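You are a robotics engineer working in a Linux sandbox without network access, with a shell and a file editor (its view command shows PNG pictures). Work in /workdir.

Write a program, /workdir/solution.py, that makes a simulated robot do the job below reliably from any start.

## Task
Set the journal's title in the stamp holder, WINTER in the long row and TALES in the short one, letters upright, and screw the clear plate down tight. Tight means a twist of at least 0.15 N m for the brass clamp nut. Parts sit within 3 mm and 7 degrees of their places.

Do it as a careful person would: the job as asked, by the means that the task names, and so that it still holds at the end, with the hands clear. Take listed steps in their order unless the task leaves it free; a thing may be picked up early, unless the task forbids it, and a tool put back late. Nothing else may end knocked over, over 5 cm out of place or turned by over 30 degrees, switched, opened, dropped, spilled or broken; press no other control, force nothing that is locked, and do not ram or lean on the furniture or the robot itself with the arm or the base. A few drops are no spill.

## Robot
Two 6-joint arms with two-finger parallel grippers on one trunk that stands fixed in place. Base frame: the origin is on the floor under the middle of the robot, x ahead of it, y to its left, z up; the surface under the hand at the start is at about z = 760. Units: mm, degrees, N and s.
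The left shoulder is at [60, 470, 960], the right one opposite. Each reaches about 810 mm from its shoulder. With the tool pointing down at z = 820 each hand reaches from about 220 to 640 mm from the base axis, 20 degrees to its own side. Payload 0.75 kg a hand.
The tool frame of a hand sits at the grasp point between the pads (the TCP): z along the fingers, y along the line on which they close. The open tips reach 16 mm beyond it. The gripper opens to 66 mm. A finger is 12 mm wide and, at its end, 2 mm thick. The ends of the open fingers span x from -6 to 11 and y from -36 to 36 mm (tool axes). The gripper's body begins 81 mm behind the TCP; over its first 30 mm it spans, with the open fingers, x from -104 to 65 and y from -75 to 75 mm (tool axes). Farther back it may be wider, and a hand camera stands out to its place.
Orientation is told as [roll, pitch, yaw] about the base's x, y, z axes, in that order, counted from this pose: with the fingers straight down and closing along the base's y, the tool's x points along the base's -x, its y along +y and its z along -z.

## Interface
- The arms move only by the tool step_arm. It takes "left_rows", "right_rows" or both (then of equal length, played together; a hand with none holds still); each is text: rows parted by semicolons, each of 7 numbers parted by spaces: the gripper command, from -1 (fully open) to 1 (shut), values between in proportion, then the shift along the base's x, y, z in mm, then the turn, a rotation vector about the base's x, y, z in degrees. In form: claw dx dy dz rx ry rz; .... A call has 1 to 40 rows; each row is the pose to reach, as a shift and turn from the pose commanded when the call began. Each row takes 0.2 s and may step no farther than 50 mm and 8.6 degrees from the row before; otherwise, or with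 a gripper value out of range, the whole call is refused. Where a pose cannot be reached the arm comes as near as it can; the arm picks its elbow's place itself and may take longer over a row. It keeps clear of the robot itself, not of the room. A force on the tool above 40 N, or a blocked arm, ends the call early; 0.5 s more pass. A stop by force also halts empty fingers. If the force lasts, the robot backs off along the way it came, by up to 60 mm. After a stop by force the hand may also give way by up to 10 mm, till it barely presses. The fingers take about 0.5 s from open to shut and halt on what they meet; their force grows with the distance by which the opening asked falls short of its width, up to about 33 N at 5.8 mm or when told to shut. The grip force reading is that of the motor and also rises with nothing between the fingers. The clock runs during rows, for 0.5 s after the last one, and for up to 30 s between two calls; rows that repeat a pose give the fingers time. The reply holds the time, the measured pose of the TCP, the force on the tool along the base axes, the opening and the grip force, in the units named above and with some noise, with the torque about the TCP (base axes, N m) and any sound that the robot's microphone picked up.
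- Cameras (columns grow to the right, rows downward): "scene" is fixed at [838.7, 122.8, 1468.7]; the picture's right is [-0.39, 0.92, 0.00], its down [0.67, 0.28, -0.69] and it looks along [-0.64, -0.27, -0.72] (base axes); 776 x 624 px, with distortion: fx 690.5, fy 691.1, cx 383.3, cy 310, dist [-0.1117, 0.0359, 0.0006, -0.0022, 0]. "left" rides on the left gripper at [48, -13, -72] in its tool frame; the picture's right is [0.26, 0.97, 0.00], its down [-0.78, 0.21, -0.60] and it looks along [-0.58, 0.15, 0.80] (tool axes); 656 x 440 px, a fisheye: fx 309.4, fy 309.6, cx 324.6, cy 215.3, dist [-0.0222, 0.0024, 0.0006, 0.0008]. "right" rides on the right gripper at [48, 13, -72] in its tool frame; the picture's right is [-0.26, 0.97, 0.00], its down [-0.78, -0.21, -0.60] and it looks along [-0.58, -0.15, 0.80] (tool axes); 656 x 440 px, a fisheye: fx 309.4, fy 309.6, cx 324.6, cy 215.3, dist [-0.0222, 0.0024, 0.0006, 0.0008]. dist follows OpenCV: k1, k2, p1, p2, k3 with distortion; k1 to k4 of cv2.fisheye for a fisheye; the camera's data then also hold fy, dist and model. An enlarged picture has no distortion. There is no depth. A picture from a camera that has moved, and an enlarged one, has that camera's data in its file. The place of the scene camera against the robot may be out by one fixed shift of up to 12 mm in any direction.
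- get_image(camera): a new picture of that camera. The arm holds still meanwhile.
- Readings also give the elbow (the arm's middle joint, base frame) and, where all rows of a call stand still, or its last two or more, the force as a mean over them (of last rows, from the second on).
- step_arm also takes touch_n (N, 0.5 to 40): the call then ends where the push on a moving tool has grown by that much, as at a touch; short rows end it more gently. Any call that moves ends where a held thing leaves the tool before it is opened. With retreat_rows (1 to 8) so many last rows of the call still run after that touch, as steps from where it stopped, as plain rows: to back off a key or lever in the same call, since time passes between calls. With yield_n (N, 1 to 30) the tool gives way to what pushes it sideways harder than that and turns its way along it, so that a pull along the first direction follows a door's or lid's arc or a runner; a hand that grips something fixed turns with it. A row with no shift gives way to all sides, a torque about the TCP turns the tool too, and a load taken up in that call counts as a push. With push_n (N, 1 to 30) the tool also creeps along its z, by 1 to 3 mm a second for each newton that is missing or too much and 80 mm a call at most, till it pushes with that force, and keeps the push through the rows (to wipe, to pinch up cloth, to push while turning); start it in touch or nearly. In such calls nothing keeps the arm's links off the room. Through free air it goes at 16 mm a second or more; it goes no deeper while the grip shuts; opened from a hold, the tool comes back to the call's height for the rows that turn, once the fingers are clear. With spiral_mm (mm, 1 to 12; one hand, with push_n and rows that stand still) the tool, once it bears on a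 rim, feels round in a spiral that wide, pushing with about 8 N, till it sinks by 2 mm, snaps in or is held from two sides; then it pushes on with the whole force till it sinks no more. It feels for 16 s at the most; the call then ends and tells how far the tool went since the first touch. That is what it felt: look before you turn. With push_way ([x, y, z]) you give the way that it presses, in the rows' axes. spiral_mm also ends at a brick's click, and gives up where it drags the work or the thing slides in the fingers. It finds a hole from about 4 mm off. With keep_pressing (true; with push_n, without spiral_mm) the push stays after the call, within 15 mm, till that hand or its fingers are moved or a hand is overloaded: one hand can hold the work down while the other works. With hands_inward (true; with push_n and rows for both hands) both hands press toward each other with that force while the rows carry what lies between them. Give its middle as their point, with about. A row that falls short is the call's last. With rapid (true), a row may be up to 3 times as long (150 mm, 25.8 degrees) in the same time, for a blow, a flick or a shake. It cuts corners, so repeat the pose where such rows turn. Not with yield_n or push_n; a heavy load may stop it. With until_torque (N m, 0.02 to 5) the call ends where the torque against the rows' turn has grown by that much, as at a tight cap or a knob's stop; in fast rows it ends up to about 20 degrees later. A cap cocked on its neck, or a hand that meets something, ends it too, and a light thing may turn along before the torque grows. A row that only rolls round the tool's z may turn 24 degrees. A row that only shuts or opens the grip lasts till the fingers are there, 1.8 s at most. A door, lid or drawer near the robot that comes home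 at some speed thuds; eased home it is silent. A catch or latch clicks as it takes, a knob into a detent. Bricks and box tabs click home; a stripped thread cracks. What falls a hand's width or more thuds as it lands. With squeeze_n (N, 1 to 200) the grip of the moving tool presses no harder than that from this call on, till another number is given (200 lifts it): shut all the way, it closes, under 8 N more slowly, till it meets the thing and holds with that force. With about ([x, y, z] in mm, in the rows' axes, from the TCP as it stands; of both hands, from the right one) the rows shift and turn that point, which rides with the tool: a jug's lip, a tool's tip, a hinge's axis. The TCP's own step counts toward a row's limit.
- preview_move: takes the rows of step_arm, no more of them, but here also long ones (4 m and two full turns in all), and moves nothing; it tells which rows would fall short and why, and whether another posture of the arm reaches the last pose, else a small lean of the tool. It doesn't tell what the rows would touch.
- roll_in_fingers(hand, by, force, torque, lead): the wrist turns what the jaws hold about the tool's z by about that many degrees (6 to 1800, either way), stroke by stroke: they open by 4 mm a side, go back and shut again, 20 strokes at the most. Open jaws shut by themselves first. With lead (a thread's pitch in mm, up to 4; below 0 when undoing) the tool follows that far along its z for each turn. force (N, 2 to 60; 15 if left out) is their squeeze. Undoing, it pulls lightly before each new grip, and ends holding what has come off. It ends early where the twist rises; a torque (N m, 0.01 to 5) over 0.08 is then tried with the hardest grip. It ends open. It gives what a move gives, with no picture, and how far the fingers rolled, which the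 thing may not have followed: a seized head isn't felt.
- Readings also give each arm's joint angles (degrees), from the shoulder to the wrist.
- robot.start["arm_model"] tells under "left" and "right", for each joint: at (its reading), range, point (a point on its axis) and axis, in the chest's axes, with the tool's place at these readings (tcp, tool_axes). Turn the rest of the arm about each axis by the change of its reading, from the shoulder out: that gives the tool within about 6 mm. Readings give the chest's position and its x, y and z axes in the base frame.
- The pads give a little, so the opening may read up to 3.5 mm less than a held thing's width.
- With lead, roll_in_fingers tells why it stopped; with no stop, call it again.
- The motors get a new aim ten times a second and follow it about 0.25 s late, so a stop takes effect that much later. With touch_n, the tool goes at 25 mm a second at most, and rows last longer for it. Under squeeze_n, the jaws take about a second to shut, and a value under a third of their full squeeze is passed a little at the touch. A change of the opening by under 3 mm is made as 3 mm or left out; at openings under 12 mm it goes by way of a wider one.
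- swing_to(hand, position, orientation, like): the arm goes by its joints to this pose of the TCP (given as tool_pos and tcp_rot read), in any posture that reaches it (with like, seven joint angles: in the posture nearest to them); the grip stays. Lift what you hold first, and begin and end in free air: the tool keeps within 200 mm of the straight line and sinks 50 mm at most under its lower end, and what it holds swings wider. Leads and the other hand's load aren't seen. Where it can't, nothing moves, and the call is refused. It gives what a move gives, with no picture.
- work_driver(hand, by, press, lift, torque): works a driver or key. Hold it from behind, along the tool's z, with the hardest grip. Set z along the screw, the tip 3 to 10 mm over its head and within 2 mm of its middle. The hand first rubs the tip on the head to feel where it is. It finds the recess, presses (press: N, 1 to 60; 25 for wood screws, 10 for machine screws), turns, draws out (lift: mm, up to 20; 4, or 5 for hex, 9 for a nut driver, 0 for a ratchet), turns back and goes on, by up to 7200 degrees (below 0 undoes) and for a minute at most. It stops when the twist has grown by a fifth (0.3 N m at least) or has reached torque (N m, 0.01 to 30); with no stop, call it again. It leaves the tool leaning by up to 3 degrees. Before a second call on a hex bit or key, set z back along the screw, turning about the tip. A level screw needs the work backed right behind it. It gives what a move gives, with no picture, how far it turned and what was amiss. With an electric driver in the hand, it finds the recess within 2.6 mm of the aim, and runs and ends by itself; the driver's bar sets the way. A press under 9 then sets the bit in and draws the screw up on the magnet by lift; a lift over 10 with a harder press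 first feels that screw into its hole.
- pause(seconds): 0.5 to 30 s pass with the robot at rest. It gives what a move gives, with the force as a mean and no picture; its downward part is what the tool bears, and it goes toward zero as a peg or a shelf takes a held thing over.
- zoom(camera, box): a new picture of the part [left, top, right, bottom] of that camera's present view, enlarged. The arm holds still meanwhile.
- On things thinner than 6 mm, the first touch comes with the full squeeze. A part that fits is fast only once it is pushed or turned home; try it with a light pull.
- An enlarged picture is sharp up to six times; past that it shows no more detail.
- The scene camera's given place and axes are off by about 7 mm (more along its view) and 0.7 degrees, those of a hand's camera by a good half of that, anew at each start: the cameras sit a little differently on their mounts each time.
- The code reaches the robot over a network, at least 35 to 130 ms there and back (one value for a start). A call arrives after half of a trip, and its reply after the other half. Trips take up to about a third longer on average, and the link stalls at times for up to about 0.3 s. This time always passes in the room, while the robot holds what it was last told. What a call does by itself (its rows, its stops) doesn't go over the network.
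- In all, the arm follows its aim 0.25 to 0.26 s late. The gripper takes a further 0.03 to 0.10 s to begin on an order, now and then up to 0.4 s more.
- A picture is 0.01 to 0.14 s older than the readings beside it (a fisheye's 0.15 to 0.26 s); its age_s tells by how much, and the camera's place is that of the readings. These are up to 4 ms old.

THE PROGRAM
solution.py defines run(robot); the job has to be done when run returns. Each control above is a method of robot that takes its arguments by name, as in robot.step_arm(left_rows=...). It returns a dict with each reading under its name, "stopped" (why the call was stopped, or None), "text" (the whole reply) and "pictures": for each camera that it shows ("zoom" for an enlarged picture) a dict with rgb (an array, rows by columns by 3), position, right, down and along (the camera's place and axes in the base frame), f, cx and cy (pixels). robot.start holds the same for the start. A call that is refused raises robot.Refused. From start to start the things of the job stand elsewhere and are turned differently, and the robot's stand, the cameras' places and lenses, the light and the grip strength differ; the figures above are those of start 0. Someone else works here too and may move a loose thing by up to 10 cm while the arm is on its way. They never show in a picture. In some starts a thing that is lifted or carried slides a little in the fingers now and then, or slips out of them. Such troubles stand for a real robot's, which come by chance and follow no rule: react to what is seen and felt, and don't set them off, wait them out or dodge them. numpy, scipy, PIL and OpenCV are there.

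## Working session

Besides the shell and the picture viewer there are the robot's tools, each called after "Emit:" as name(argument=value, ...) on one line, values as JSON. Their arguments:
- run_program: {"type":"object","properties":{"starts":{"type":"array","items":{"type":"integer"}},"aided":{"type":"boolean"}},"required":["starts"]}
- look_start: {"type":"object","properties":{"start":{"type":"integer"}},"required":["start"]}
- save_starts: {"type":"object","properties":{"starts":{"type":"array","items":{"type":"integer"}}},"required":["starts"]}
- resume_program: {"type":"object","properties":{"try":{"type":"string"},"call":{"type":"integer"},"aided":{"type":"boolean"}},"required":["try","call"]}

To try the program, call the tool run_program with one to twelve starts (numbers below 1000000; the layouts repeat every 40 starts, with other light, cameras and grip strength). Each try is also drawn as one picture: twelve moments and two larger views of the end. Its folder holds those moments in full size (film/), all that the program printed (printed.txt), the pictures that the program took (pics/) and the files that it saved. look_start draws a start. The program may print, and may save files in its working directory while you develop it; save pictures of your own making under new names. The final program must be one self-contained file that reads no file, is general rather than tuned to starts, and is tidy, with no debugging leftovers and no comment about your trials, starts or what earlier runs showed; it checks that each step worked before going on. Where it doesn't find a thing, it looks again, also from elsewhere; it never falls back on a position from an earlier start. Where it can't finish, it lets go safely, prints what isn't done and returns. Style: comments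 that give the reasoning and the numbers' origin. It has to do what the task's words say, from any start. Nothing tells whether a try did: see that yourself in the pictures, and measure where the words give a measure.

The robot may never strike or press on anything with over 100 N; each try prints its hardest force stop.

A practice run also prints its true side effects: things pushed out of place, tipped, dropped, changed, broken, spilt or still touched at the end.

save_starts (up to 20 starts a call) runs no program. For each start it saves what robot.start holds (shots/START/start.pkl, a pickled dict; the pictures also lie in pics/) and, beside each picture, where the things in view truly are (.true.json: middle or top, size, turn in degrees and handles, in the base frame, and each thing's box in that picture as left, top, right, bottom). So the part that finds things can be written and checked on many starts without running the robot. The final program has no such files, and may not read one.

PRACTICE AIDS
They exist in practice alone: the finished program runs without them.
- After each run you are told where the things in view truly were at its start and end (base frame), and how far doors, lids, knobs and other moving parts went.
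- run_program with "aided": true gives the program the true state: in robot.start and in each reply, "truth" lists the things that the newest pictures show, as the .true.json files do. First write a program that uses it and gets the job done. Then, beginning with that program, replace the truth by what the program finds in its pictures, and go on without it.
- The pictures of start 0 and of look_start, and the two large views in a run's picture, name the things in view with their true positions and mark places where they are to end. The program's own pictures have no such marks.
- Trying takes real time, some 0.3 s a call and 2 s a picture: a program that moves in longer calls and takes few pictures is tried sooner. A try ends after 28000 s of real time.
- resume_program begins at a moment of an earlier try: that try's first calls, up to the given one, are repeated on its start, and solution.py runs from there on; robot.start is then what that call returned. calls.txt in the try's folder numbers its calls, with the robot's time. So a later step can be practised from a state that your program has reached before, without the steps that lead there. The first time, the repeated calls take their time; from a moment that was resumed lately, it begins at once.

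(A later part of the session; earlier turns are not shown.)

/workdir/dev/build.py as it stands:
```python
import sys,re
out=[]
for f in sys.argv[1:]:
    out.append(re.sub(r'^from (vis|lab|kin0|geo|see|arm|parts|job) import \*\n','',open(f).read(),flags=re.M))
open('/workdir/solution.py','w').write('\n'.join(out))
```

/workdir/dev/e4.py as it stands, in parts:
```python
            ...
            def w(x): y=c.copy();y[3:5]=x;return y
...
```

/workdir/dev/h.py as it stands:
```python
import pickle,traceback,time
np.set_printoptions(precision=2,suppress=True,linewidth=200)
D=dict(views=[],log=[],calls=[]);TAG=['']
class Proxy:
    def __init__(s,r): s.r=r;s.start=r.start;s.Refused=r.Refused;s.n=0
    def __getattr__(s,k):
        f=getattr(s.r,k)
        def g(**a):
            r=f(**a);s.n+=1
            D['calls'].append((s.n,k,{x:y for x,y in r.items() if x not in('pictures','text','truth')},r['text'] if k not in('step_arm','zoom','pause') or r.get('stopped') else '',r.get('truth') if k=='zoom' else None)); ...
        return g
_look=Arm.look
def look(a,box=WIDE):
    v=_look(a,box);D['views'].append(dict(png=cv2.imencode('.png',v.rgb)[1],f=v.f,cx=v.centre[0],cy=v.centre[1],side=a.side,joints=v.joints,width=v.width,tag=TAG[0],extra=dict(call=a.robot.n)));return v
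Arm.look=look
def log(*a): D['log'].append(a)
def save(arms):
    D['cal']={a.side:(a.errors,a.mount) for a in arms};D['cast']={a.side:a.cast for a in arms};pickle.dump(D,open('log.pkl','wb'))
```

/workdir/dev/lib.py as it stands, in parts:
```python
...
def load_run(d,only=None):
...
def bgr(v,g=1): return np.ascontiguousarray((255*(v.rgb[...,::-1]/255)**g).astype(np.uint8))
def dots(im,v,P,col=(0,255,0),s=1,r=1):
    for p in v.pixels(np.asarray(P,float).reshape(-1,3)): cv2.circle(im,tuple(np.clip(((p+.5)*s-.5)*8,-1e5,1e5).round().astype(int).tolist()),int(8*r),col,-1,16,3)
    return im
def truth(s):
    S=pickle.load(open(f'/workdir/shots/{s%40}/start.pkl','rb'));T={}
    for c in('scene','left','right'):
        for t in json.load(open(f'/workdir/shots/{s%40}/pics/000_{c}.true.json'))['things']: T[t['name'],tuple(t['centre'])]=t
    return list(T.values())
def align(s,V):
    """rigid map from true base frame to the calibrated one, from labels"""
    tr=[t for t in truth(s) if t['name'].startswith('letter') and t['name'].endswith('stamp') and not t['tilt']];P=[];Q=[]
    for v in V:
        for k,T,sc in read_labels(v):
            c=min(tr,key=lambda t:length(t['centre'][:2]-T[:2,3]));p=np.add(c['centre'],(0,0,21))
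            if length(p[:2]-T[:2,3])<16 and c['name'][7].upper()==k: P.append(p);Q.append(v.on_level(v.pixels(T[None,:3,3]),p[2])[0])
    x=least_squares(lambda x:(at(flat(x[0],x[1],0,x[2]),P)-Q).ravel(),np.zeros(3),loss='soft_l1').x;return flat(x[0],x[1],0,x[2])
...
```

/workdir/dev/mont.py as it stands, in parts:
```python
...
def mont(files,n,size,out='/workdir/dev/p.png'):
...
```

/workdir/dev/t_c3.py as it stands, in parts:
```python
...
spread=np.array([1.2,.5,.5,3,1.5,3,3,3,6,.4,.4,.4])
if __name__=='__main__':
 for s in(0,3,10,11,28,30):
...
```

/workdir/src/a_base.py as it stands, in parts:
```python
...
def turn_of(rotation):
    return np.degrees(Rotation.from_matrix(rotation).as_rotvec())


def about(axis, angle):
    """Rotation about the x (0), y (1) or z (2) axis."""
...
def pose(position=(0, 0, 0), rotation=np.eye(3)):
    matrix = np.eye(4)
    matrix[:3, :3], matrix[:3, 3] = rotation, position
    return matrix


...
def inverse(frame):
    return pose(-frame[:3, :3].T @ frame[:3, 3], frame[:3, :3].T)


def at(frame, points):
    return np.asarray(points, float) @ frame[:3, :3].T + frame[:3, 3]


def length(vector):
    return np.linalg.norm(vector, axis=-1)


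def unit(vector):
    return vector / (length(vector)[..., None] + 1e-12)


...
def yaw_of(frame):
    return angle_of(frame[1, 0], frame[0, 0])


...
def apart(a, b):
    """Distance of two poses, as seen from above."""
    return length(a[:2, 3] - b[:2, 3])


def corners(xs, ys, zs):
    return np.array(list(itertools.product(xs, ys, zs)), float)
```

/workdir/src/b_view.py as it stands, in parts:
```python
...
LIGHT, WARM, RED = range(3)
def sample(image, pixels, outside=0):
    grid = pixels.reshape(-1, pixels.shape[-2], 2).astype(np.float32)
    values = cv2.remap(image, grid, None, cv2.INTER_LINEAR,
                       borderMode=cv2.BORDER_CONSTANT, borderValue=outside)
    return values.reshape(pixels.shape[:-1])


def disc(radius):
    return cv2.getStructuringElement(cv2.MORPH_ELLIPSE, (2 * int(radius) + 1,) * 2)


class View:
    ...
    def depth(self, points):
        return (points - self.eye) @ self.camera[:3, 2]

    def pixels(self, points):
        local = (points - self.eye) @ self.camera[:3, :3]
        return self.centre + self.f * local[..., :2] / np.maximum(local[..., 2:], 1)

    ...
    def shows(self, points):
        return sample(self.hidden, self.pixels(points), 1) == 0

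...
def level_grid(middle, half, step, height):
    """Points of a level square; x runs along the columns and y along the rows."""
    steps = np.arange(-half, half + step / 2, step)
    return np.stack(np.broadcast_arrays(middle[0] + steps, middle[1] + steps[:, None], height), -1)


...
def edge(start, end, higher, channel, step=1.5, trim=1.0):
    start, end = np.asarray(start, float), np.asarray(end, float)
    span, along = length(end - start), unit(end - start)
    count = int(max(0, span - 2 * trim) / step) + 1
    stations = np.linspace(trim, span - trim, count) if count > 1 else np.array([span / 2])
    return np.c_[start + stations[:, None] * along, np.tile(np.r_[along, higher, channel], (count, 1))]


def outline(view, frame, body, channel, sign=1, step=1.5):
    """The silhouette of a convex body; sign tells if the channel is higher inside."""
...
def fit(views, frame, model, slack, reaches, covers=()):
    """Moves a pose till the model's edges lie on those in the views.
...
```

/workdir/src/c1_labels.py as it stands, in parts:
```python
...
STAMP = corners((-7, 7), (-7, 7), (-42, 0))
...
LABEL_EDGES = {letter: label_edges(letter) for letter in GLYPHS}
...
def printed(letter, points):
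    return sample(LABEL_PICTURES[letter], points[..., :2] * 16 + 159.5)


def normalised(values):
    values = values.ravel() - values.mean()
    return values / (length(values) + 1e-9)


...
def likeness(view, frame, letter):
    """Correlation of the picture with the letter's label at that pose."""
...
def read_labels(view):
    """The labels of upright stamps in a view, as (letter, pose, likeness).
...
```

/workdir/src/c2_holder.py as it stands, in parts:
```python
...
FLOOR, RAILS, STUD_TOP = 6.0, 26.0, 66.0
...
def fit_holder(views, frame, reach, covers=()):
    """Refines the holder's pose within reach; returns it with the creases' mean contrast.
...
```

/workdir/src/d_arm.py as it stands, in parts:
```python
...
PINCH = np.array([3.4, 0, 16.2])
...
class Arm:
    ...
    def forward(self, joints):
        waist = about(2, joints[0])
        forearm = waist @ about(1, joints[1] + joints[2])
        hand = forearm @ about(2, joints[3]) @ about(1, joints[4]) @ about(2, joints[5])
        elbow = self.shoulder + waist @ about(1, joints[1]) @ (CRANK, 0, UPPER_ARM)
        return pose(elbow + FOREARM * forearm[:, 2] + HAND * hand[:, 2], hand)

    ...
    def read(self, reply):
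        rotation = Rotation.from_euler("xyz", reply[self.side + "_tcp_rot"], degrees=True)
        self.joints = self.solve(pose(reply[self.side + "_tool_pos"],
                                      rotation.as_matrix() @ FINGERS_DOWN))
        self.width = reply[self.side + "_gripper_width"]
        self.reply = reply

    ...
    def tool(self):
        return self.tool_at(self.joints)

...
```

View /workdir/dev/p.png

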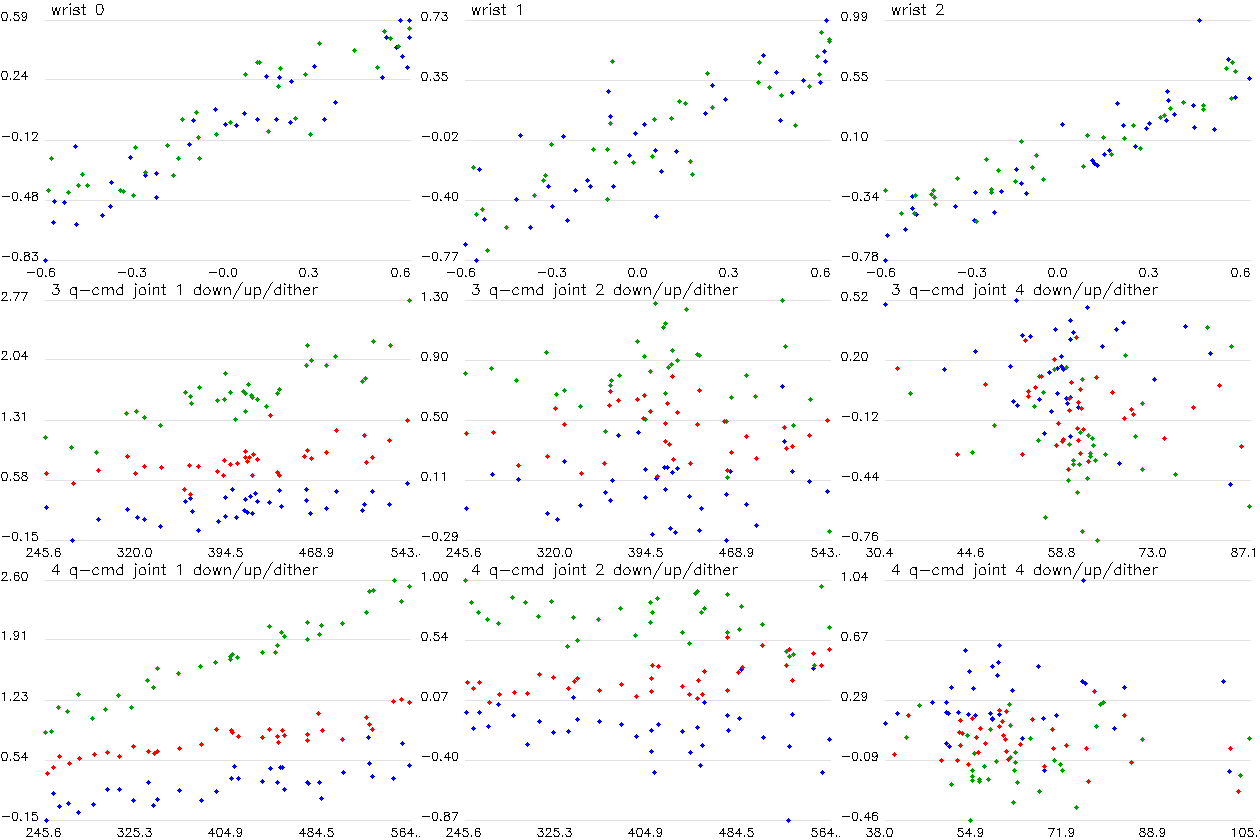

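```bash
cd /workdir/dev; cat > t_scale.py <<'E'
from lib import *
for s in(3,4):
    D,A,V=load_run(f'011_start{s}');print('==',s)
    tr=[t for t in truth(s) if t['name'].startswith('letter') and not t['tilt']]
    # triangulate
    obs=[]
    for v in V:
        if v.tag in('survey','hover','open') and (s==4 or v.index<20):
            for k,T,sc in read_labels(v): obs.append((k,T,v))
    used=set()
    for i,(k,T,v) in enumerate(obs):
        if i in used: continue
        g=[j for j,o in enumerate(obs) if o[0]==k and apart(o[1],T)<6];used|=set(g)
        if len(g)<3: continue
        r=least_squares(lambda p:np.concatenate([np.cross(unit(obs[j][1][:3,3]-obs[j][2].eye),p-obs[j][2].eye) for j in g]),T[:3,3],loss='soft_l1',f_scale=.3)
        print(k,r.x,'rms %.2f'%np.sqrt(np.mean(r.fun**2)),' '.join(f"{obs[j][2].arm.side[0]}{length(obs[j][1][:3,3]-obs[j][2].eye):.0f}:{obs[j][1][2,3]:.1f}" for j in g))
E
python3 t_scale.py
```

```text
== 3
L [459.   -43.11 802.14] rms 0.07 l186:800.4 l245:802.6 r220:800.6
E [418.51 -18.67 807.87] rms 0.09 l229:809.4 l222:808.0 l243:810.2
I [373.15  49.71 807.39] rms 0.51 l219:809.6 l212:807.7 r122:804.3
R [326.98  50.11 806.32] rms 0.53 l238:809.3 l212:807.7 r133:804.3
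T [326.44 -51.55 808.2 ] rms 0.11 l222:806.0 l187:807.6 l203:808.1 r211:807.1
S [326.97  16.07 808.16] rms 0.11 l209:807.5 l205:805.7 r236:807.9
O [372.41 -51.96 808.09] rms 0.08 l194:809.3 l217:812.2 r217:807.6 r227:807.2
P [372.07 -85.8  808.02] rms 0.06 l215:806.6 l229:808.4 r213:806.2 r214:806.9
H [418.04 -86.26 807.97] rms 0.06 r228:806.5 r220:806.3 r218:807.1
== 4
I [453.17  46.64 798.65] rms 0.34 l178:799.8 l211:804.1 l119:798.6 l87:798.3
E [506.84 -24.71 802.16] rms 0.04 l201:800.8 l241:802.0 r219:801.2
A [422.37  50.84 801.4 ] rms 0.08 l205:810.8 l106:804.7 l70:804.4
D [423.04  17.78 808.53] rms 0.08 l213:809.3 l222:807.5 r255:809.7
L [376.89  17.79 808.68] rms 0.40 l218:813.3 l208:809.9 r238:809.8 r117:807.2
N [376.7  -16.18 808.69] rms 0.44 l229:813.0 l212:808.8 l180:808.3 l215:808.9 r225:809.8 r125:806.8 r87:807.5
R [330.88  50.99 814.04] rms 1.07 l234:810.4 l209:809.3 r123:806.7 r86:807.4
O [376.66 -50.16 808.35] rms 0.34 l221:807.7 l190:810.0 l214:812.4 r216:810.0 r231:809.0 r141:807.1
T [330.39 -50.3  809.34] rms 0.60 l219:808.3 l183:808.6 l198:809.4 r208:808.6 r80:807.7 r124:807.0 r91:807.7
T [330.49 -16.13 808.87] rms 0.75 l209:809.4 l171:807.2 l197:808.3 r216:809.3 r116:807.3 r81:807.7
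S [330.38  17.6  810.31] rms 0.53 l206:809.9 l201:807.1 r229:810.0 r133:806.9
E [422.52 -50.8  809.33] rms 0.49 l211:808.3 r239:807.8 r221:807.8 r124:806.6 r90:807.2
W [330.4  -84.09 808.06] rms 0.32 l203:807.0 l207:808.7 r205:808.0 r221:809.1 r125:807.0
P [376.65 -84.21 807.88] rms 0.07 l211:807.2 l225:809.4 r215:807.7 r220:807.8
H [422.58 -84.51 808.44] rms 0.41 l249:809.6 r234:807.6 r227:807.7 r218:808.3 r140:806.6
```

```bash
cd /workdir/dev
cat > t_ly.py <<'E'
from lib import *
fs=[]
for d,s in(('010_start0',0),('010_start3',3),('010_start10',10),('010_start30',30)):
    D,A,V=load_run(d);M=align(s,V)
    for t in truth(s):
        if t['tilt']:
            p=at(M,t['centre']);n=0
            for v in V:
                if v.shows(p[None])[0] and v.depth(p)>0 and n<4:
                    c=v.pixels(p).round().astype(int);im=cv2.copyMakeBorder(bgr(v),90,90,90,90,0)[c[1]:c[1]+180,c[0]:c[0]+180];f=f'/tmp/{s}{t["name"][7]}{v.index}.png';cv2.imwrite(f,im);fs.append(f);n+=1
mont(fs,6,215)
E
python3 t_ly.py
```

```text
(no output)
```

View /workdir/dev/p.png

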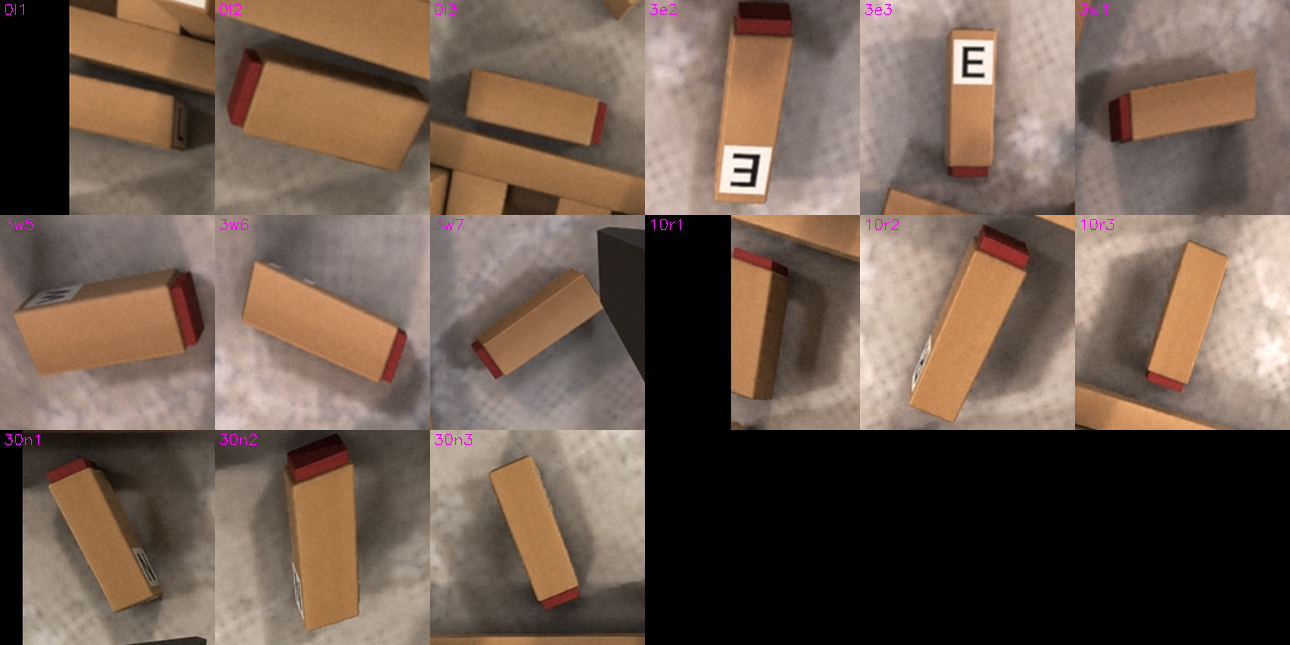

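```bash
cd /workdir/dev; cat > t_pl.py <<'E'
from lib import *
fs=[]
for d,s in(('010_start0',0),('010_start10',10),('011_start3',3),('011_start4',4)):
    D,A,V=load_run(d,lambda i,p:p['tag']=='survey');M=align(s,V)
    t=[t for t in truth(s) if 'plate' in t['name']][0];p=at(M,t['centre'])
    W=sorted([v for v in V if v.depth(p)>0],key=lambda v:length(v.pixels(p)-328))[:2 if s<4 else 1]
    for v in W: f=f'/tmp/{s}_{v.index}.png';cv2.imwrite(f,bgr(v));fs.append(f)
mont(fs,3,440)
E
python3 t_pl.py
```

```text
(no output)
```

View /workdir/dev/p.png

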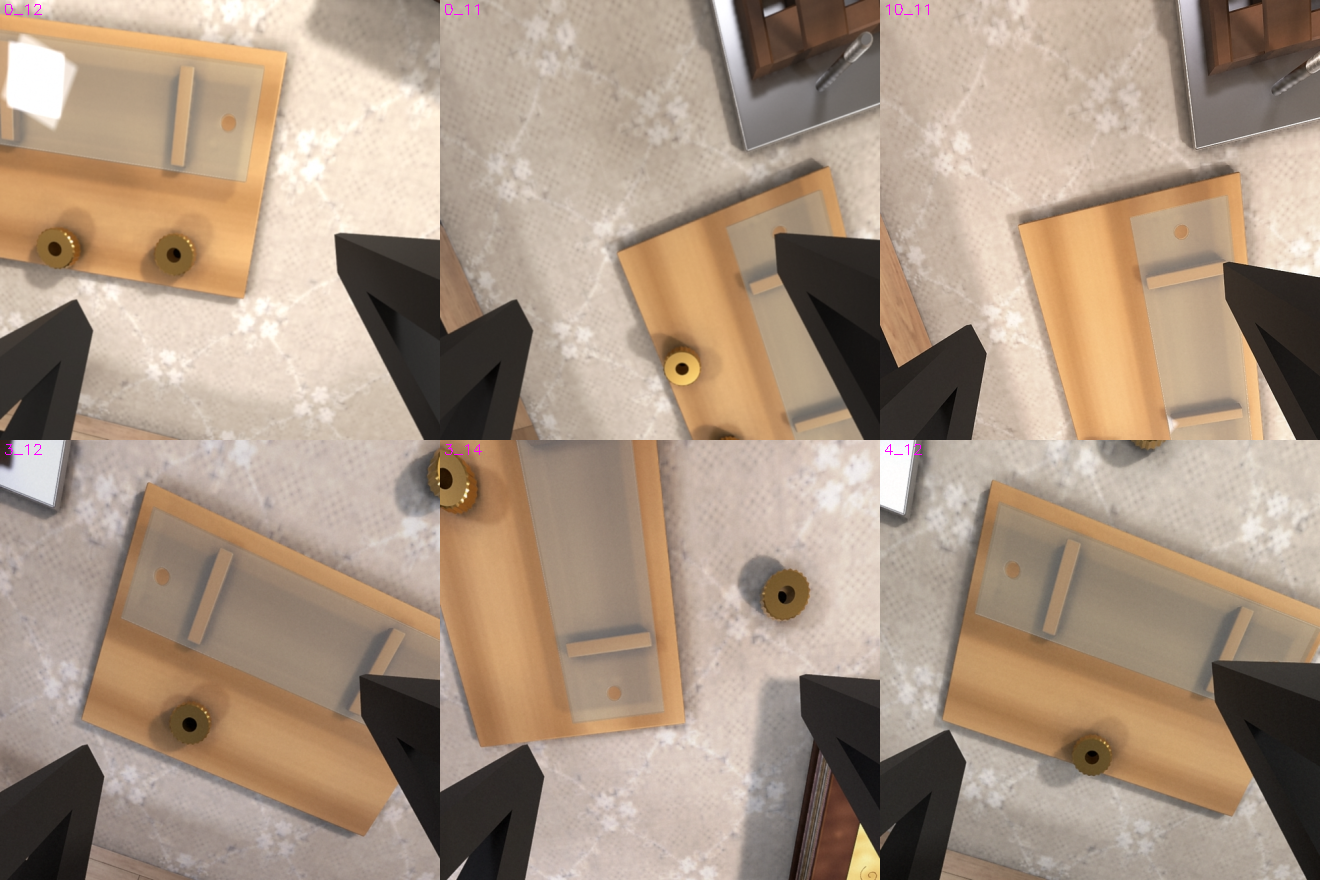

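```bash
cd /workdir/dev; cat > t_id2.py <<'E'
from lib import *
X=[];Y=[]
for s in(3,4):
    D,A,V=load_run(f'012_start{s}');R=A['right']
    for l in D['log']:
        if l[0] in('down','up','travel'):
            q=l[2];lev=np.array([at(R.forward(q+np.eye(6)[j]),(-10,0,-120))[2]-at(R.forward(q),(-10,0,-120))[2] for j in range(6)]);X.append((s,-lev,l[3]));Y.append(q-l[1])
Y=np.array(Y)
for j in range(6):
    M=np.array([[s==3,s==4,l[j],-n[j],-n[j]*abs(l[j])] for s,l,n in X],float);ok=M[:,3]!=0
    r=least_squares(lambda x:M[ok]@x-Y[ok,j],np.zeros(5),loss='soft_l1',f_scale=.15);print(j,np.round(r.x*100)/100,r.x[[2,4]]*10,'sd %.2f'%r.fun.std(),'lever',M[:,2].min().round(1),M[:,2].max().round(1))
E
python3 t_id2.py
cat > t_ih.py <<'E'
from lib import *
for s in(4,3):
    D,A,V=load_run(f'011_start{s}',lambda i,p:p['tag']!='survey');Hd=[l for l in D['log'] if l[0]=='holder'][0][1];placed=[]
    for v in V:
        if v.tag in('held','over','rim','in') and (s==4 or v.index<32):
            k,H=v.extra['k'],v.extra['H'];F=v.tool@H
            S,sh,n=fit([v],F,lambda *_:LABEL_EDGES[k],(3,1,3,1,8,1),(2,1,.6,.3));E=inverse(F)@S
            o=f"{k} {v.tag:5} top {E[:3,3]} rot {turn_of(E[:3,:3])} foot {at(E,(0,0,-42))+(0,0,42)} {sh:.2f} {n} {likeness(v,S,k):.2f}"
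            if v.tag in('over','rim') and s==4:
                H2,c=fit_holder([v],Hd,2,[at(S,STAMP)]+placed);E=inverse(Hd)@H2;o+=f" | {at(inverse(v.extra['P'])@H2@inverse(Hd)@v.extra['P'],(0,0,0))} {yaw_of(E):.1f} {c:.3f}"
            if v.tag=='in': placed.append(at(v.extra['P'],STAMP))
            print(o)
E
python3 t_ih.py
```

```text
0 [ 0.04 -0.01  0.    0.1   0.  ] [0. 0.] sd 0.11 lever -0.0 -0.0
1 [-0.33 -0.3   0.18  0.07  0.09] [1.81 0.9 ] sd 0.15 lever 4.2 10.0
2 [ 0.72  0.56 -0.06  0.44 -0.  ] [-0.59 -0.03] sd 0.25 lever 3.7 5.5
3 [-0.07 -0.01  0.26  0.1  -0.02] [ 2.59 -0.21] sd 0.14 lever -0.6 0.5
4 [-0.06  0.08  0.32  0.21 -0.18] [ 3.22 -1.77] sd 0.22 lever -0.6 0.5
5 [  0.03  -0.   -11.96   0.14  22.1 ] [-119.57  220.98] sd 0.21 lever -0.0 0.0
W held  top [ 1.88  0.32 -2.27] rot [-0.21 13.53 -0.65] foot [-7.95  0.22 -1.1 ] 0.41 47 0.17
W over  top [ 1.76 -0.46 -1.64] rot [-0.25 11.35 -0.57] foot [-6.51 -0.6  -0.82] 0.43 50 0.12 | [ 0.17 -0.17  0.  ] 0.1 0.097
W rim   top [ 1.77 -0.48 -1.67] rot [-0.24 11.23 -0.56] foot [-6.41 -0.61 -0.86] 0.42 49 0.12 | [ 0.15 -0.19  0.  ] -0.1 0.098
W in    top [ 1.83 -0.52 -1.94] rot [-0.25 12.15 -0.59] foot [-7.01 -0.65 -1.  ] 0.41 47 0.11
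N held  top [-0.68 -0.67  0.89] rot [-0.01  1.16 -0.08] foot [-1.53 -0.68  0.9 ] 0.89 98 0.69
N over  top [-0.61 -0.27  0.77] rot [0.06 0.51 0.11] foot [-0.99 -0.23  0.77] 0.86 96 0.61 | [ 0.  -0.2  0. ] 0.0 0.110
N rim   top [-0.6  -0.27  0.74] rot [0.06 0.4  0.14] foot [-0.89 -0.23  0.74] 0.88 98 0.62 | [ 0.13 -0.09  0.  ] -0.1 0.108
N in    top [-0.66 -0.25  0.85] rot [0.1  0.06 0.13] foot [-0.7  -0.18  0.85] 0.84 92 0.63
T held  top [ 2.32 -0.99 -1.08] rot [ 0.22 -1.44 -0.05] foot [ 3.38 -0.83 -1.07] 0.98 90 0.70
T over  top [ 2.4  -0.56 -1.21] rot [ 0.24 -1.64 -0.05] foot [ 3.6  -0.38 -1.2 ] 0.97 89 0.57 | [-0.05 -0.02  0.  ] -0.1 0.097
T rim   top [ 2.42 -0.53 -1.25] rot [ 0.19 -1.7   0.02] foot [ 3.67 -0.39 -1.23] 0.98 90 0.62 | [ 0.  -0.1  0. ] 0.0 0.108
T in    top [-0.22 -0.01  2.17] rot [ -0.   -11.68  -0.08] foot [ 8.28 -0.01  3.04] 0.65 58 0.49
E held  top [0.95 0.18 0.61] rot [-0.1   0.74 -0.09] foot [0.41 0.1  0.61] 0.80 84 0.71
E over  top [ 0.64 -0.12  0.83] rot [-0.11 -2.24  0.18] foot [ 2.28 -0.2   0.86] 0.74 77 0.52 | [0.05 0.17 0.  ] 0.2 0.095
E rim   top [ 0.64 -0.14  0.83] rot [-0.08 -2.29  0.28] foot [ 2.32 -0.2   0.86] 0.74 77 0.55 | [-0.01 -0.23  0.  ] -0.3 0.103
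E in    top [ 0.63 -0.05  1.15] rot [ 0.07 -8.67  0.3 ] foot [6.96 0.02 1.63] 0.81 85 0.62
R held  top [-0.24 -0.51 -1.24] rot [-0.    3.98 -0.33] foot [-3.16 -0.5  -1.14] 0.29 28 0.04
R over  top [-0.3  -0.31 -0.31] rot [0.   0.77 0.11] foot [-0.87 -0.31 -0.31] 0.25 24 0.06 | [-0.35 -0.19  0.  ] 0.2 0.098
R rim   top [ 0.12 -0.6  -2.82] rot [ 0.07  9.76 -0.52] foot [-7.   -0.51 -2.21] 0.36 36 0.09 | [-0.28 -0.21  0.  ] 0.3 0.095
R in    top [-0.49 -0.22  0.47] rot [-0.03  0.91  0.22] foot [-1.16 -0.25  0.48] 0.37 36 -0.04
I held  top [ 0.49  0.53 -0.45] rot [ 0.26  0.45 -0.91] foot [ 0.16  0.72 -0.44] 1.00 79 0.81
I held  top [-0.19  0.06 -0.11] rot [ 0.06 -0.99  0.24] foot [ 0.54  0.11 -0.1 ] 0.97 71 0.58
I over  top [-0.16 -0.44 -0.14] rot [ 0.06 -1.47  0.26] foot [ 0.92 -0.4  -0.12] 0.97 71 0.87
I rim   top [-0.16 -0.45 -0.13] rot [ 0.07 -1.46  0.27] foot [ 0.92 -0.39 -0.12] 0.97 71 0.86
I in    top [-1.78 -0.08  3.5 ] rot [-0.06 -8.03  0.7 ] foot [ 4.09 -0.09  3.91] 0.97 69 0.82
N held  top [-0.1   0.55  0.63] rot [ 0.01 -1.33  0.68] foot [0.87 0.56 0.64] 0.80 88 0.86
N over  top [-0.14  0.37  0.63] rot [-0.01 -1.14  0.5 ] foot [0.7  0.36 0.64] 0.80 89 0.95
N rim   top [-0.17  0.29  1.24] rot [ 0.   -0.46  0.45] foot [0.16 0.29 1.24] 0.79 88 0.95
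```

```bash
cd /workdir/dev; cat > t_ih2.py <<'E'
from lib import *
fs=[]
for s in(4,3):
    D,A,V=load_run(f'011_start{s}',lambda i,p:p['tag']=='over')
    for v in V[:5 if s==4 else 3]:
        im=bgr(v,.7);k,H=v.extra['k'],v.extra['H'];F=v.tool@H
        c,_=cv2.findContours(v.hidden,cv2.RETR_LIST,1);cv2.drawContours(im,c,-1,(255,0,0),1)
        dots(im,v,at(F,STAMP),r=2);f=f'/tmp/{s}{k}.png';cv2.imwrite(f,im[200:600,100:500]);fs.append(f)
mont(fs,4,330)
E
python3 t_ih2.py
```

```text
(no output)
```

View /workdir/dev/p.png

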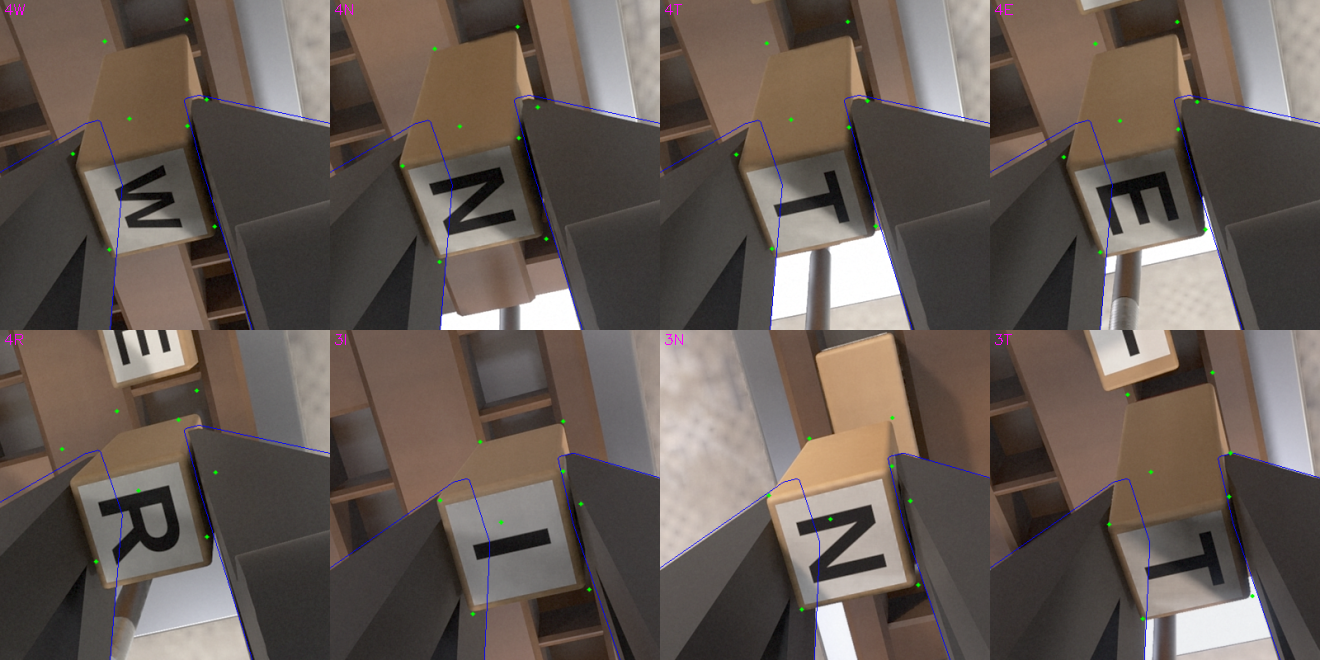

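```bash
cd /workdir/dev; cat > t_ih.py <<'E'
from lib import *
import copy
BODY=corners((-7,7),(-7,7),(-38,0))
INK_GRID=level_grid((0,0),5.2,.4,0.)
def ink_map(view,scale):
    light=view.channels[LIGHT];return light/cv2.morphologyEx(light,cv2.MORPH_CLOSE,disc(1.75*scale))
def like2(view,ink,frame,k): return float(normalised(sample(ink,view.pixels(at(frame,INK_GRID))))@normalised(printed(k,INK_GRID)))
def held_stamp(view,k,F,mode):
    view=copy.copy(view);fing=view.hidden;view.hidden=0*fing
    ink=ink_map(view,view.f/length(F[:3,3]-view.eye));pat=normalised(printed(k,INK_GRID))
    side=0 if abs(F[:3,0]@view.tool[:3,1])>.7 else 1
    C=[view.tool@pose(PINCH+(x,0,z),about(1,t))@pose(-PINCH)@inverse(view.tool)@F for x in np.arange(-8,8.1,1) for z in range(-6,13,3) for t in range(-24,25,8)]
    S=max(C,key=lambda S:normalised(sample(ink,view.pixels(at(S,INK_GRID))))@pat)
    def model(v,S):
        if not mode: return LABEL_EDGES[k]
        e=outline(v,S,BODY,LIGHT,0,.8);e=e[e[:,2]<-18];e=e[sample(cv2.dilate(fing,disc(6)),v.pixels(at(S,e[:,:3]))[None],1)[0]==0]
        return np.vstack([LABEL_EDGES[k],e])
    S,sh,n=fit([view],S,lambda *_:LABEL_EDGES[k],(3,1,3,.5,10,.5),(1.2,.7,.3))
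    if mode: S,sh,n=fit([view],S,model,(1,1,1,.5,3,.5),(1.2,.6,.3))
    return S,sh,like2(view,ink,S,k)
fs=[]
for s in(4,3):
    D,A,V=load_run(f'011_start{s}',lambda i,p:p['tag']!='survey')
    for v in V:
        if v.tag in('held','over','in') and (s==4 or v.index<42):
            k,H=v.extra['k'],v.extra['H'];F=v.tool@H;o=f'{k} {v.tag:5}'
            for mode in(0,1):
                t=time.time();S,sh,l=held_stamp(v,k,F,mode);E=inverse(F)@S
                o+=f" top {E[:3,3].round(1)} rot {turn_of(E[:3,:3]).round(1)} foot {(at(E,(0,0,-42))+(0,0,42))[:2].round(1)} {sh:.2f} {l:.2f} |"
            print(o)
            if v.tag=='over': im=bgr(v,.7);dots(im,v,at(S,BODY),r=2);f=f'/tmp/{s}{k}.png';cv2.imwrite(f,im[200:600,100:500]);fs.append(f)
print(time.time()-t);mont(fs[:8],4,330)
E
python3 t_ih.py
```

```text
W held  top [1.4 0.7 0.6] rot [-0.1  0.4  0.1] foot [1.1 0.5] 0.89 0.92 | top [1.3 0.7 0.8] rot [0.5 0.9 0.2] foot [0.6 1. ] 0.84 0.92 |
W over  top [ 1.3 -0.2  0.7] rot [-0.1  0.6  0.1] foot [ 0.9 -0.2] 0.89 0.92 | top [ 1.3 -0.2  0.8] rot [0.1 0.9 0.1] foot [ 0.7 -0.1] 0.79 0.92 |
W in    top [ 1.4 -0.2  0.7] rot [-0.1  0.5  0.2] foot [ 1.  -0.3] 0.89 0.92 | top [ 1.4 -0.2  0.6] rot [-0.   0.3  0.2] foot [ 1.2 -0.2] 0.76 0.92 |
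N held  top [-0.5 -0.7  0.6] rot [ 0.   0.8 -0.1] foot [-1.1 -0.7] 0.89 0.96 | top [-0.6 -0.7  0.7] rot [0.8 1.  0. ] foot [-1.3 -0.1] 0.83 0.96 |
N over  top [-0.5 -0.3  0.5] rot [0.  0.2 0.1] foot [-0.6 -0.3] 0.87 0.96 | top [-0.6 -0.3  0.7] rot [0.5 0.6 0.2] foot [-1.   0.1] 0.84 0.96 |
N in    top [-0.5 -0.3  0.5] rot [0.  0.3 0.1] foot [-0.7 -0.3] 0.88 0.96 | top [-0.4 -0.3  0.4] rot [ 0.1 -0.2  0.2] foot [-0.3 -0.2] 0.87 0.96 |
T held  top [ 1.4 -0.8  0.6] rot [ 0.1  0.8 -0.1] foot [ 0.8 -0.7] 0.92 0.96 | top [ 1.3 -0.8  0.8] rot [1.5 1.1 0. ] foot [0.5 0.4] 0.87 0.96 |
T over  top [ 1.5 -0.4  0.5] rot [ 0.1  0.6 -0.1] foot [ 1.1 -0.3] 0.88 0.96 | top [ 1.4 -0.3  0.7] rot [ 0.9  1.  -0. ] foot [0.6 0.4] 0.80 0.96 |
T in    top [ 1.5 -0.3  0.5] rot [0.1 0.6 0. ] foot [ 1.1 -0.3] 0.89 0.96 | top [ 1.5 -0.3  0.5] rot [-0.6  1.1 -0.1] foot [ 0.7 -0.8] 0.76 0.96 |
E held  top [1.  0.2 0.6] rot [-0.   0.7 -0.1] foot [0.4 0.1] 0.84 0.93 | top [0.9 0.2 0.7] rot [ 0.6  0.9 -0.1] foot [0.3 0.6] 0.82 0.93 |
E over  top [ 0.8 -0.1  0.7] rot [-0.  -0.9  0.1] foot [ 1.5 -0.2] 0.77 0.95 | top [ 0.9 -0.1  0.7] rot [-0.1  0.9 -0. ] foot [ 0.2 -0.2] 0.73 0.92 |
E in    top [ 0.5 -0.   1.4] rot [-0.  -8.2  0.2] foot [ 6.5 -0. ] 0.77 0.96 | top [ 0.6 -0.1  1.3] rot [ 0.  -8.5  0.4] foot [ 6.7 -0. ] 0.63 0.96 |
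R held  top [ 3.6 -0.3  0.7] rot [-0.1  0.8 -0.2] foot [ 3.  -0.4] 0.76 0.95 | top [ 3.6 -0.3  0.7] rot [ 0.6  0.6 -0.1] foot [3.2 0.2] 0.81 0.95 |
R over  top [ 3.6 -0.2  0.7] rot [-0.1  0.9  0.1] foot [ 3.  -0.2] 0.76 0.95 | top [ 3.6 -0.2  0.7] rot [0.5 0.7 0.2] foot [3.1 0.2] 0.80 0.95 |
R in    top [ 3.6 -0.2  0.7] rot [-0.1  0.9  0.1] foot [ 2.9 -0.2] 0.76 0.95 | top [ 3.6 -0.1  0.9] rot [-0.   2.   0.1] foot [ 2.1 -0.2] 0.74 0.95 |
I held  top [0.2 0.5 0.1] rot [ 0.1  1.3 -0.7] foot [-0.8  0.6] 1.00 0.98 | top [0.1 0.5 0.2] rot [-0.6  1.5 -1. ] foot [-0.9  0. ] 0.92 0.98 |
I held  top [-0.3  0.1  0.4] rot [-0.   0.3  0.1] foot [-0.6  0.1] 0.98 0.98 | top [-0.3  0.1  0.4] rot [0.9 0.2 0.3] foot [-0.4  0.7] 0.94 0.98 |
I over  top [-0.3 -0.4  0.3] rot [ 0.  -0.2  0.2] foot [-0.2 -0.4] 0.98 0.98 | top [-0.3 -0.4  0.4] rot [0.7 0.1 0.3] foot [-0.4  0.1] 0.96 0.98 |
I in    top [-1.8 -0.1  3.8] rot [ 0.  -6.6  0.5] foot [ 3. -0.] 0.98 0.98 | top [-1.8 -0.1  3.6] rot [-0.1 -8.   0.7] foot [ 4.  -0.2] 0.98 0.98 |
N held  top [-0.2  0.6  0.4] rot [-0.  -0.9  0.5] foot [0.5 0.5] 0.81 0.96 | top [-0.2  0.6  0.4] rot [-1.2 -0.8  0.9] foot [ 0.4 -0.3] 0.83 0.96 |
N over  top [-0.2  0.4  0.3] rot [-0.  -0.5  0.4] foot [0.2 0.3] 0.81 0.96 | top [-0.2  0.4  0.3] rot [-0.6 -0.2  0.6] foot [-0.1 -0. ] 0.77 0.96 |
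N in    top [14.1 -0.4 -6.2] rot [ 0.  17.   0.1] foot [ 1.8 -0.4] 0.13 0.38 | top [14.2 -0.6 -6.1] rot [-0.4 18.4  0.1] foot [ 0.9 -1. ] 0.20 0.38 |
T held  top [ 0.3 -0.6  0.6] rot [-0.1  0.1  0.1] foot [ 0.2 -0.7] 0.90 0.96 | top [ 0.1 -0.6  0.8] rot [0.7 0.8 0.1] foot [-0.5 -0.1] 0.83 0.96 |
T over  top [ 0.3 -0.3  0.6] rot [-0.1 -0.1  0.2] foot [ 0.3 -0.3] 0.85 0.96 | top [ 0.2 -0.2  0.7] rot [0.2 0.5 0.3] foot [-0.2 -0.1] 0.84 0.96 |
T in    top [-7.5 -0.2  1. ] rot [ -0.1 -37.4   0.7] foot [18.  -0.1] 0.87 0.97 | top [-7.6 -0.2  1.1] rot [  0.5 -38.6   1. ] foot [18.6  0.4] 0.90 0.97 |
0.11957740783691406
```

```bash
cd /workdir/dev; sed -i 's/^fs=\[\]/if __name__!="__main__": raise SystemExit\nfs=[]/' t_ih.py; cat > t_ih3.py <<'E'
src=open('t_ih.py').read();exec(src[:src.index('if __name__')])
D,A,V=load_run('011_start4',lambda i,p:p['tag'] in('held','over','in'));fs=[]
for v in V:
    if v.extra['k']=='E':
        k,H=v.extra['k'],v.extra['H'];S,sh,l=held_stamp(v,k,v.tool@H,0);im=cv2.resize(bgr(v,.6),None,fx=3,fy=3,interpolation=cv2.INTER_CUBIC);dots(im,v,at(S,LABEL_EDGES[k][:,:3]),s=3,r=1.5);c=(v.pixels(S[:3,3])*3).astype(int)
        f=f'/tmp/{v.tag}.png';cv2.imwrite(f,im[c[1]-280:c[1]+280,c[0]-280:c[0]+280]);fs.append(f)
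mont(fs,3,440)
E
python3 t_ih3.py
```

```text
(no output)
```

View /workdir/dev/p.png

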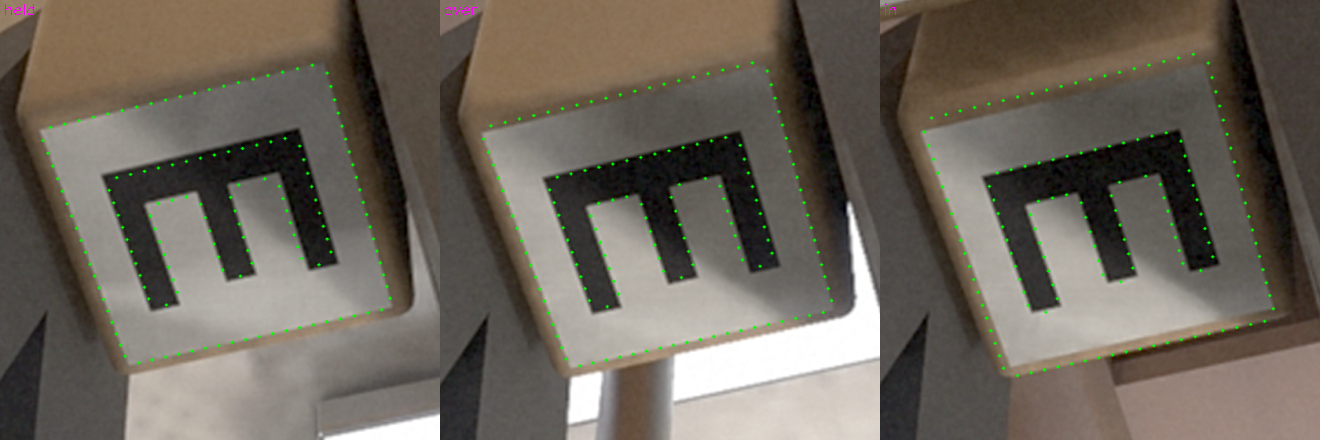

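```bash
cd /workdir/dev; cat > t_ih3.py <<'E'
src=open('t_ih.py').read();exec(src[:src.index('if __name__')])
def border(L):
    q=L*np.array([(-1.,-1,0),(1,-1,0),(1,1,0),(-1,1,0)]);return np.vstack([edge(a,b,unit(a+b),WARM,.4,.6) for a,b in zip(q,np.roll(q,-1,0))])
B=border(6.1)
for s in(4,3):
    D,A,V=load_run(f'011_start{s}',lambda i,p:p['tag']!='survey')
    for v in V:
        if v.tag in('held','over','in') and (s==4 or v.index<42):
            k,H=v.extra['k'],v.extra['H'];F=v.tool@H;S,sh,l=held_stamp(v,k,F,0);w=copy.copy(v);w.hidden=0*v.hidden;o=f'{k} {v.tag:5}'
            for d in(-6,6):
                S2,sh,n=fit([w],S@pose((0,0,0),about(1,d)),lambda *_:B,(3,1,3,.5,15,.5),(1.,.6,.3));E=inverse(F)@S2
                o+=f" top {E[:3,3].round(1)} rot {turn_of(E[:3,:3]).round(1)} foot {(at(E,(0,0,-42))+(0,0,42))[:2].round(1)} {sh:.2f} |"
            if v.tag!='held':print(o)
        if v.tag in('hover','open','left') and s==4:
            R=[r for r in read_labels(v) if length(v.pixels(r[1][:3,3])-(328,400))<150]
            print(v.tag,[(k,round(T[2,3],1),round(fit([v],T,lambda *_:B,(3,3,5,.3,.3,3),(.6,.3))[0][2,3],1)) for k,T,_ in R])
E
python3 t_ih3.py
```

```text
hover [('W', np.float64(807.0), np.float64(808.8))]
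open []
W over  top [0.8 0.  1.7] rot [-0.2  0.6  0.1] foot [ 0.4 -0.1] 1.00 | top [0.8 0.  1.7] rot [-0.2  0.6  0.1] foot [ 0.4 -0.1] 1.00 |
W in    top [ 0.9 -0.   1.6] rot [-0.1  0.5  0.2] foot [ 0.5 -0.1] 1.00 | top [ 0.8 -0.   1.6] rot [-0.1  0.5  0.2] foot [ 0.5 -0.1] 1.00 |
left [('W', np.float64(808.4), np.float64(810.1))]
hover [('N', np.float64(806.8), np.float64(808.4)), ('O', np.float64(807.1), np.float64(808.4))]
open [('N', np.float64(807.5), np.float64(808.5))]
N over  top [-0.9 -0.1  1.4] rot [-0.   0.4  0.1] foot [-1.2 -0.2] 1.00 | top [-0.9 -0.1  1.4] rot [-0.   0.4  0.1] foot [-1.2 -0.2] 1.00 |
N in    top [-0.9 -0.1  1.4] rot [-0.1  0.4  0.2] foot [-1.2 -0.2] 1.00 | top [-0.9 -0.1  1.4] rot [-0.1  0.4  0.2] foot [-1.2 -0.2] 1.00 |
left [('N', np.float64(808.3), np.float64(809.9))]
hover [('T', np.float64(807.0), np.float64(809.0))]
open [('T', np.float64(807.7), np.float64(808.8))]
T over  top [ 1.  -0.2  1.4] rot [ 0.2  0.5 -0.1] foot [ 0.7 -0.1] 1.00 | top [ 1.  -0.2  1.4] rot [ 0.2  0.5 -0.1] foot [ 0.6 -0.1] 1.00 |
T in    top [ 1.  -0.1  1.5] rot [0.1 0.5 0. ] foot [ 0.6 -0. ] 1.00 | top [ 1.  -0.1  1.5] rot [0.1 0.5 0. ] foot [ 0.6 -0. ] 1.00 |
left [('T', np.float64(808.2), np.float64(810.0))]
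hover [('E', np.float64(806.6), np.float64(808.3)), ('H', np.float64(806.6), np.float64(807.9))]
open [('E', np.float64(807.2), np.float64(808.2))]
E over  top [0.5 0.  1.4] rot [-0.1  0.9 -0.1] foot [-0.1 -0.1] 1.00 | top [0.5 0.  1.4] rot [-0.1  0.9 -0.1] foot [-0.1 -0.1] 1.00 |
E in    top [ 0.5 -0.   1.5] rot [-0.1  0.7  0.1] foot [-0. -0.] 1.00 | top [ 0.5 -0.   1.5] rot [-0.1  0.8  0.1] foot [-0.  -0.1] 1.00 |
left [('E', np.float64(808.4), np.float64(810.0))]
hover [('R', np.float64(806.7), np.float64(808.7))]
open [('R', np.float64(807.4), np.float64(808.5))]
R over  top [3.4 0.  1.7] rot [-0.1  0.8  0.1] foot [ 2.8 -0.1] 1.00 | top [3.4 0.  1.7] rot [-0.1  0.8  0.1] foot [ 2.8 -0.1] 1.00 |
R in    top [3.4 0.  1.7] rot [-0.1  0.8  0.2] foot [ 2.8 -0.1] 1.00 | top [3.4 0.  1.8] rot [-0.1  0.8  0.2] foot [ 2.8 -0.1] 1.00 |
left [('R', np.float64(808.1), np.float64(810.0))]
hover [('I', np.float64(798.6), np.float64(800.4))]
open [('I', np.float64(798.3), np.float64(799.4))]
left [('I', np.float64(800.8), np.float64(802.7))]
I over  top [-0.5 -0.3  1.2] rot [ 0.  -0.3  0.2] foot [-0.3 -0.3] 1.00 | top [-0.5 -0.3  1.3] rot [ 0.  -0.2  0.2] foot [-0.3 -0.3] 1.00 |
I in    top [-2.   0.1  4.6] rot [-0.1 -7.8  0.7] foot [3.7 0. ] 1.00 | top [-2.   0.1  4.6] rot [-0.1 -7.7  0.7] foot [3.6 0. ] 1.00 |
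N over  top [0.  0.3 1.2] rot [-0.  -0.3  0.6] foot [0.2 0.2] 1.00 | top [0.  0.3 1.2] rot [-0.  -0.2  0.6] foot [0.2 0.2] 1.00 |
N in    top [15.1 -0.4 -6.2] rot [ 0.  10.6  0.1] foot [ 7.4 -0.4] 0.19 | top [14.2 -0.3 -6. ] rot [ 0.  23.5  0.1] foot [-2.5 -0.3] 0.01 |
T over  top [-0.2 -0.2  1.3] rot [-0.1  0.2  0.2] foot [-0.3 -0.3] 0.99 | top [-0.2 -0.2  1.3] rot [-0.1  0.2  0.2] foot [-0.3 -0.3] 0.99 |
T in    top [-8.  -0.1  1.9] rot [ -0.2 -38.1   0.9] foot [17.9  0. ] 1.00 | top [-8.  -0.1  1.9] rot [ -0.2 -38.1   0.9] foot [17.9  0. ] 1.00 |
```

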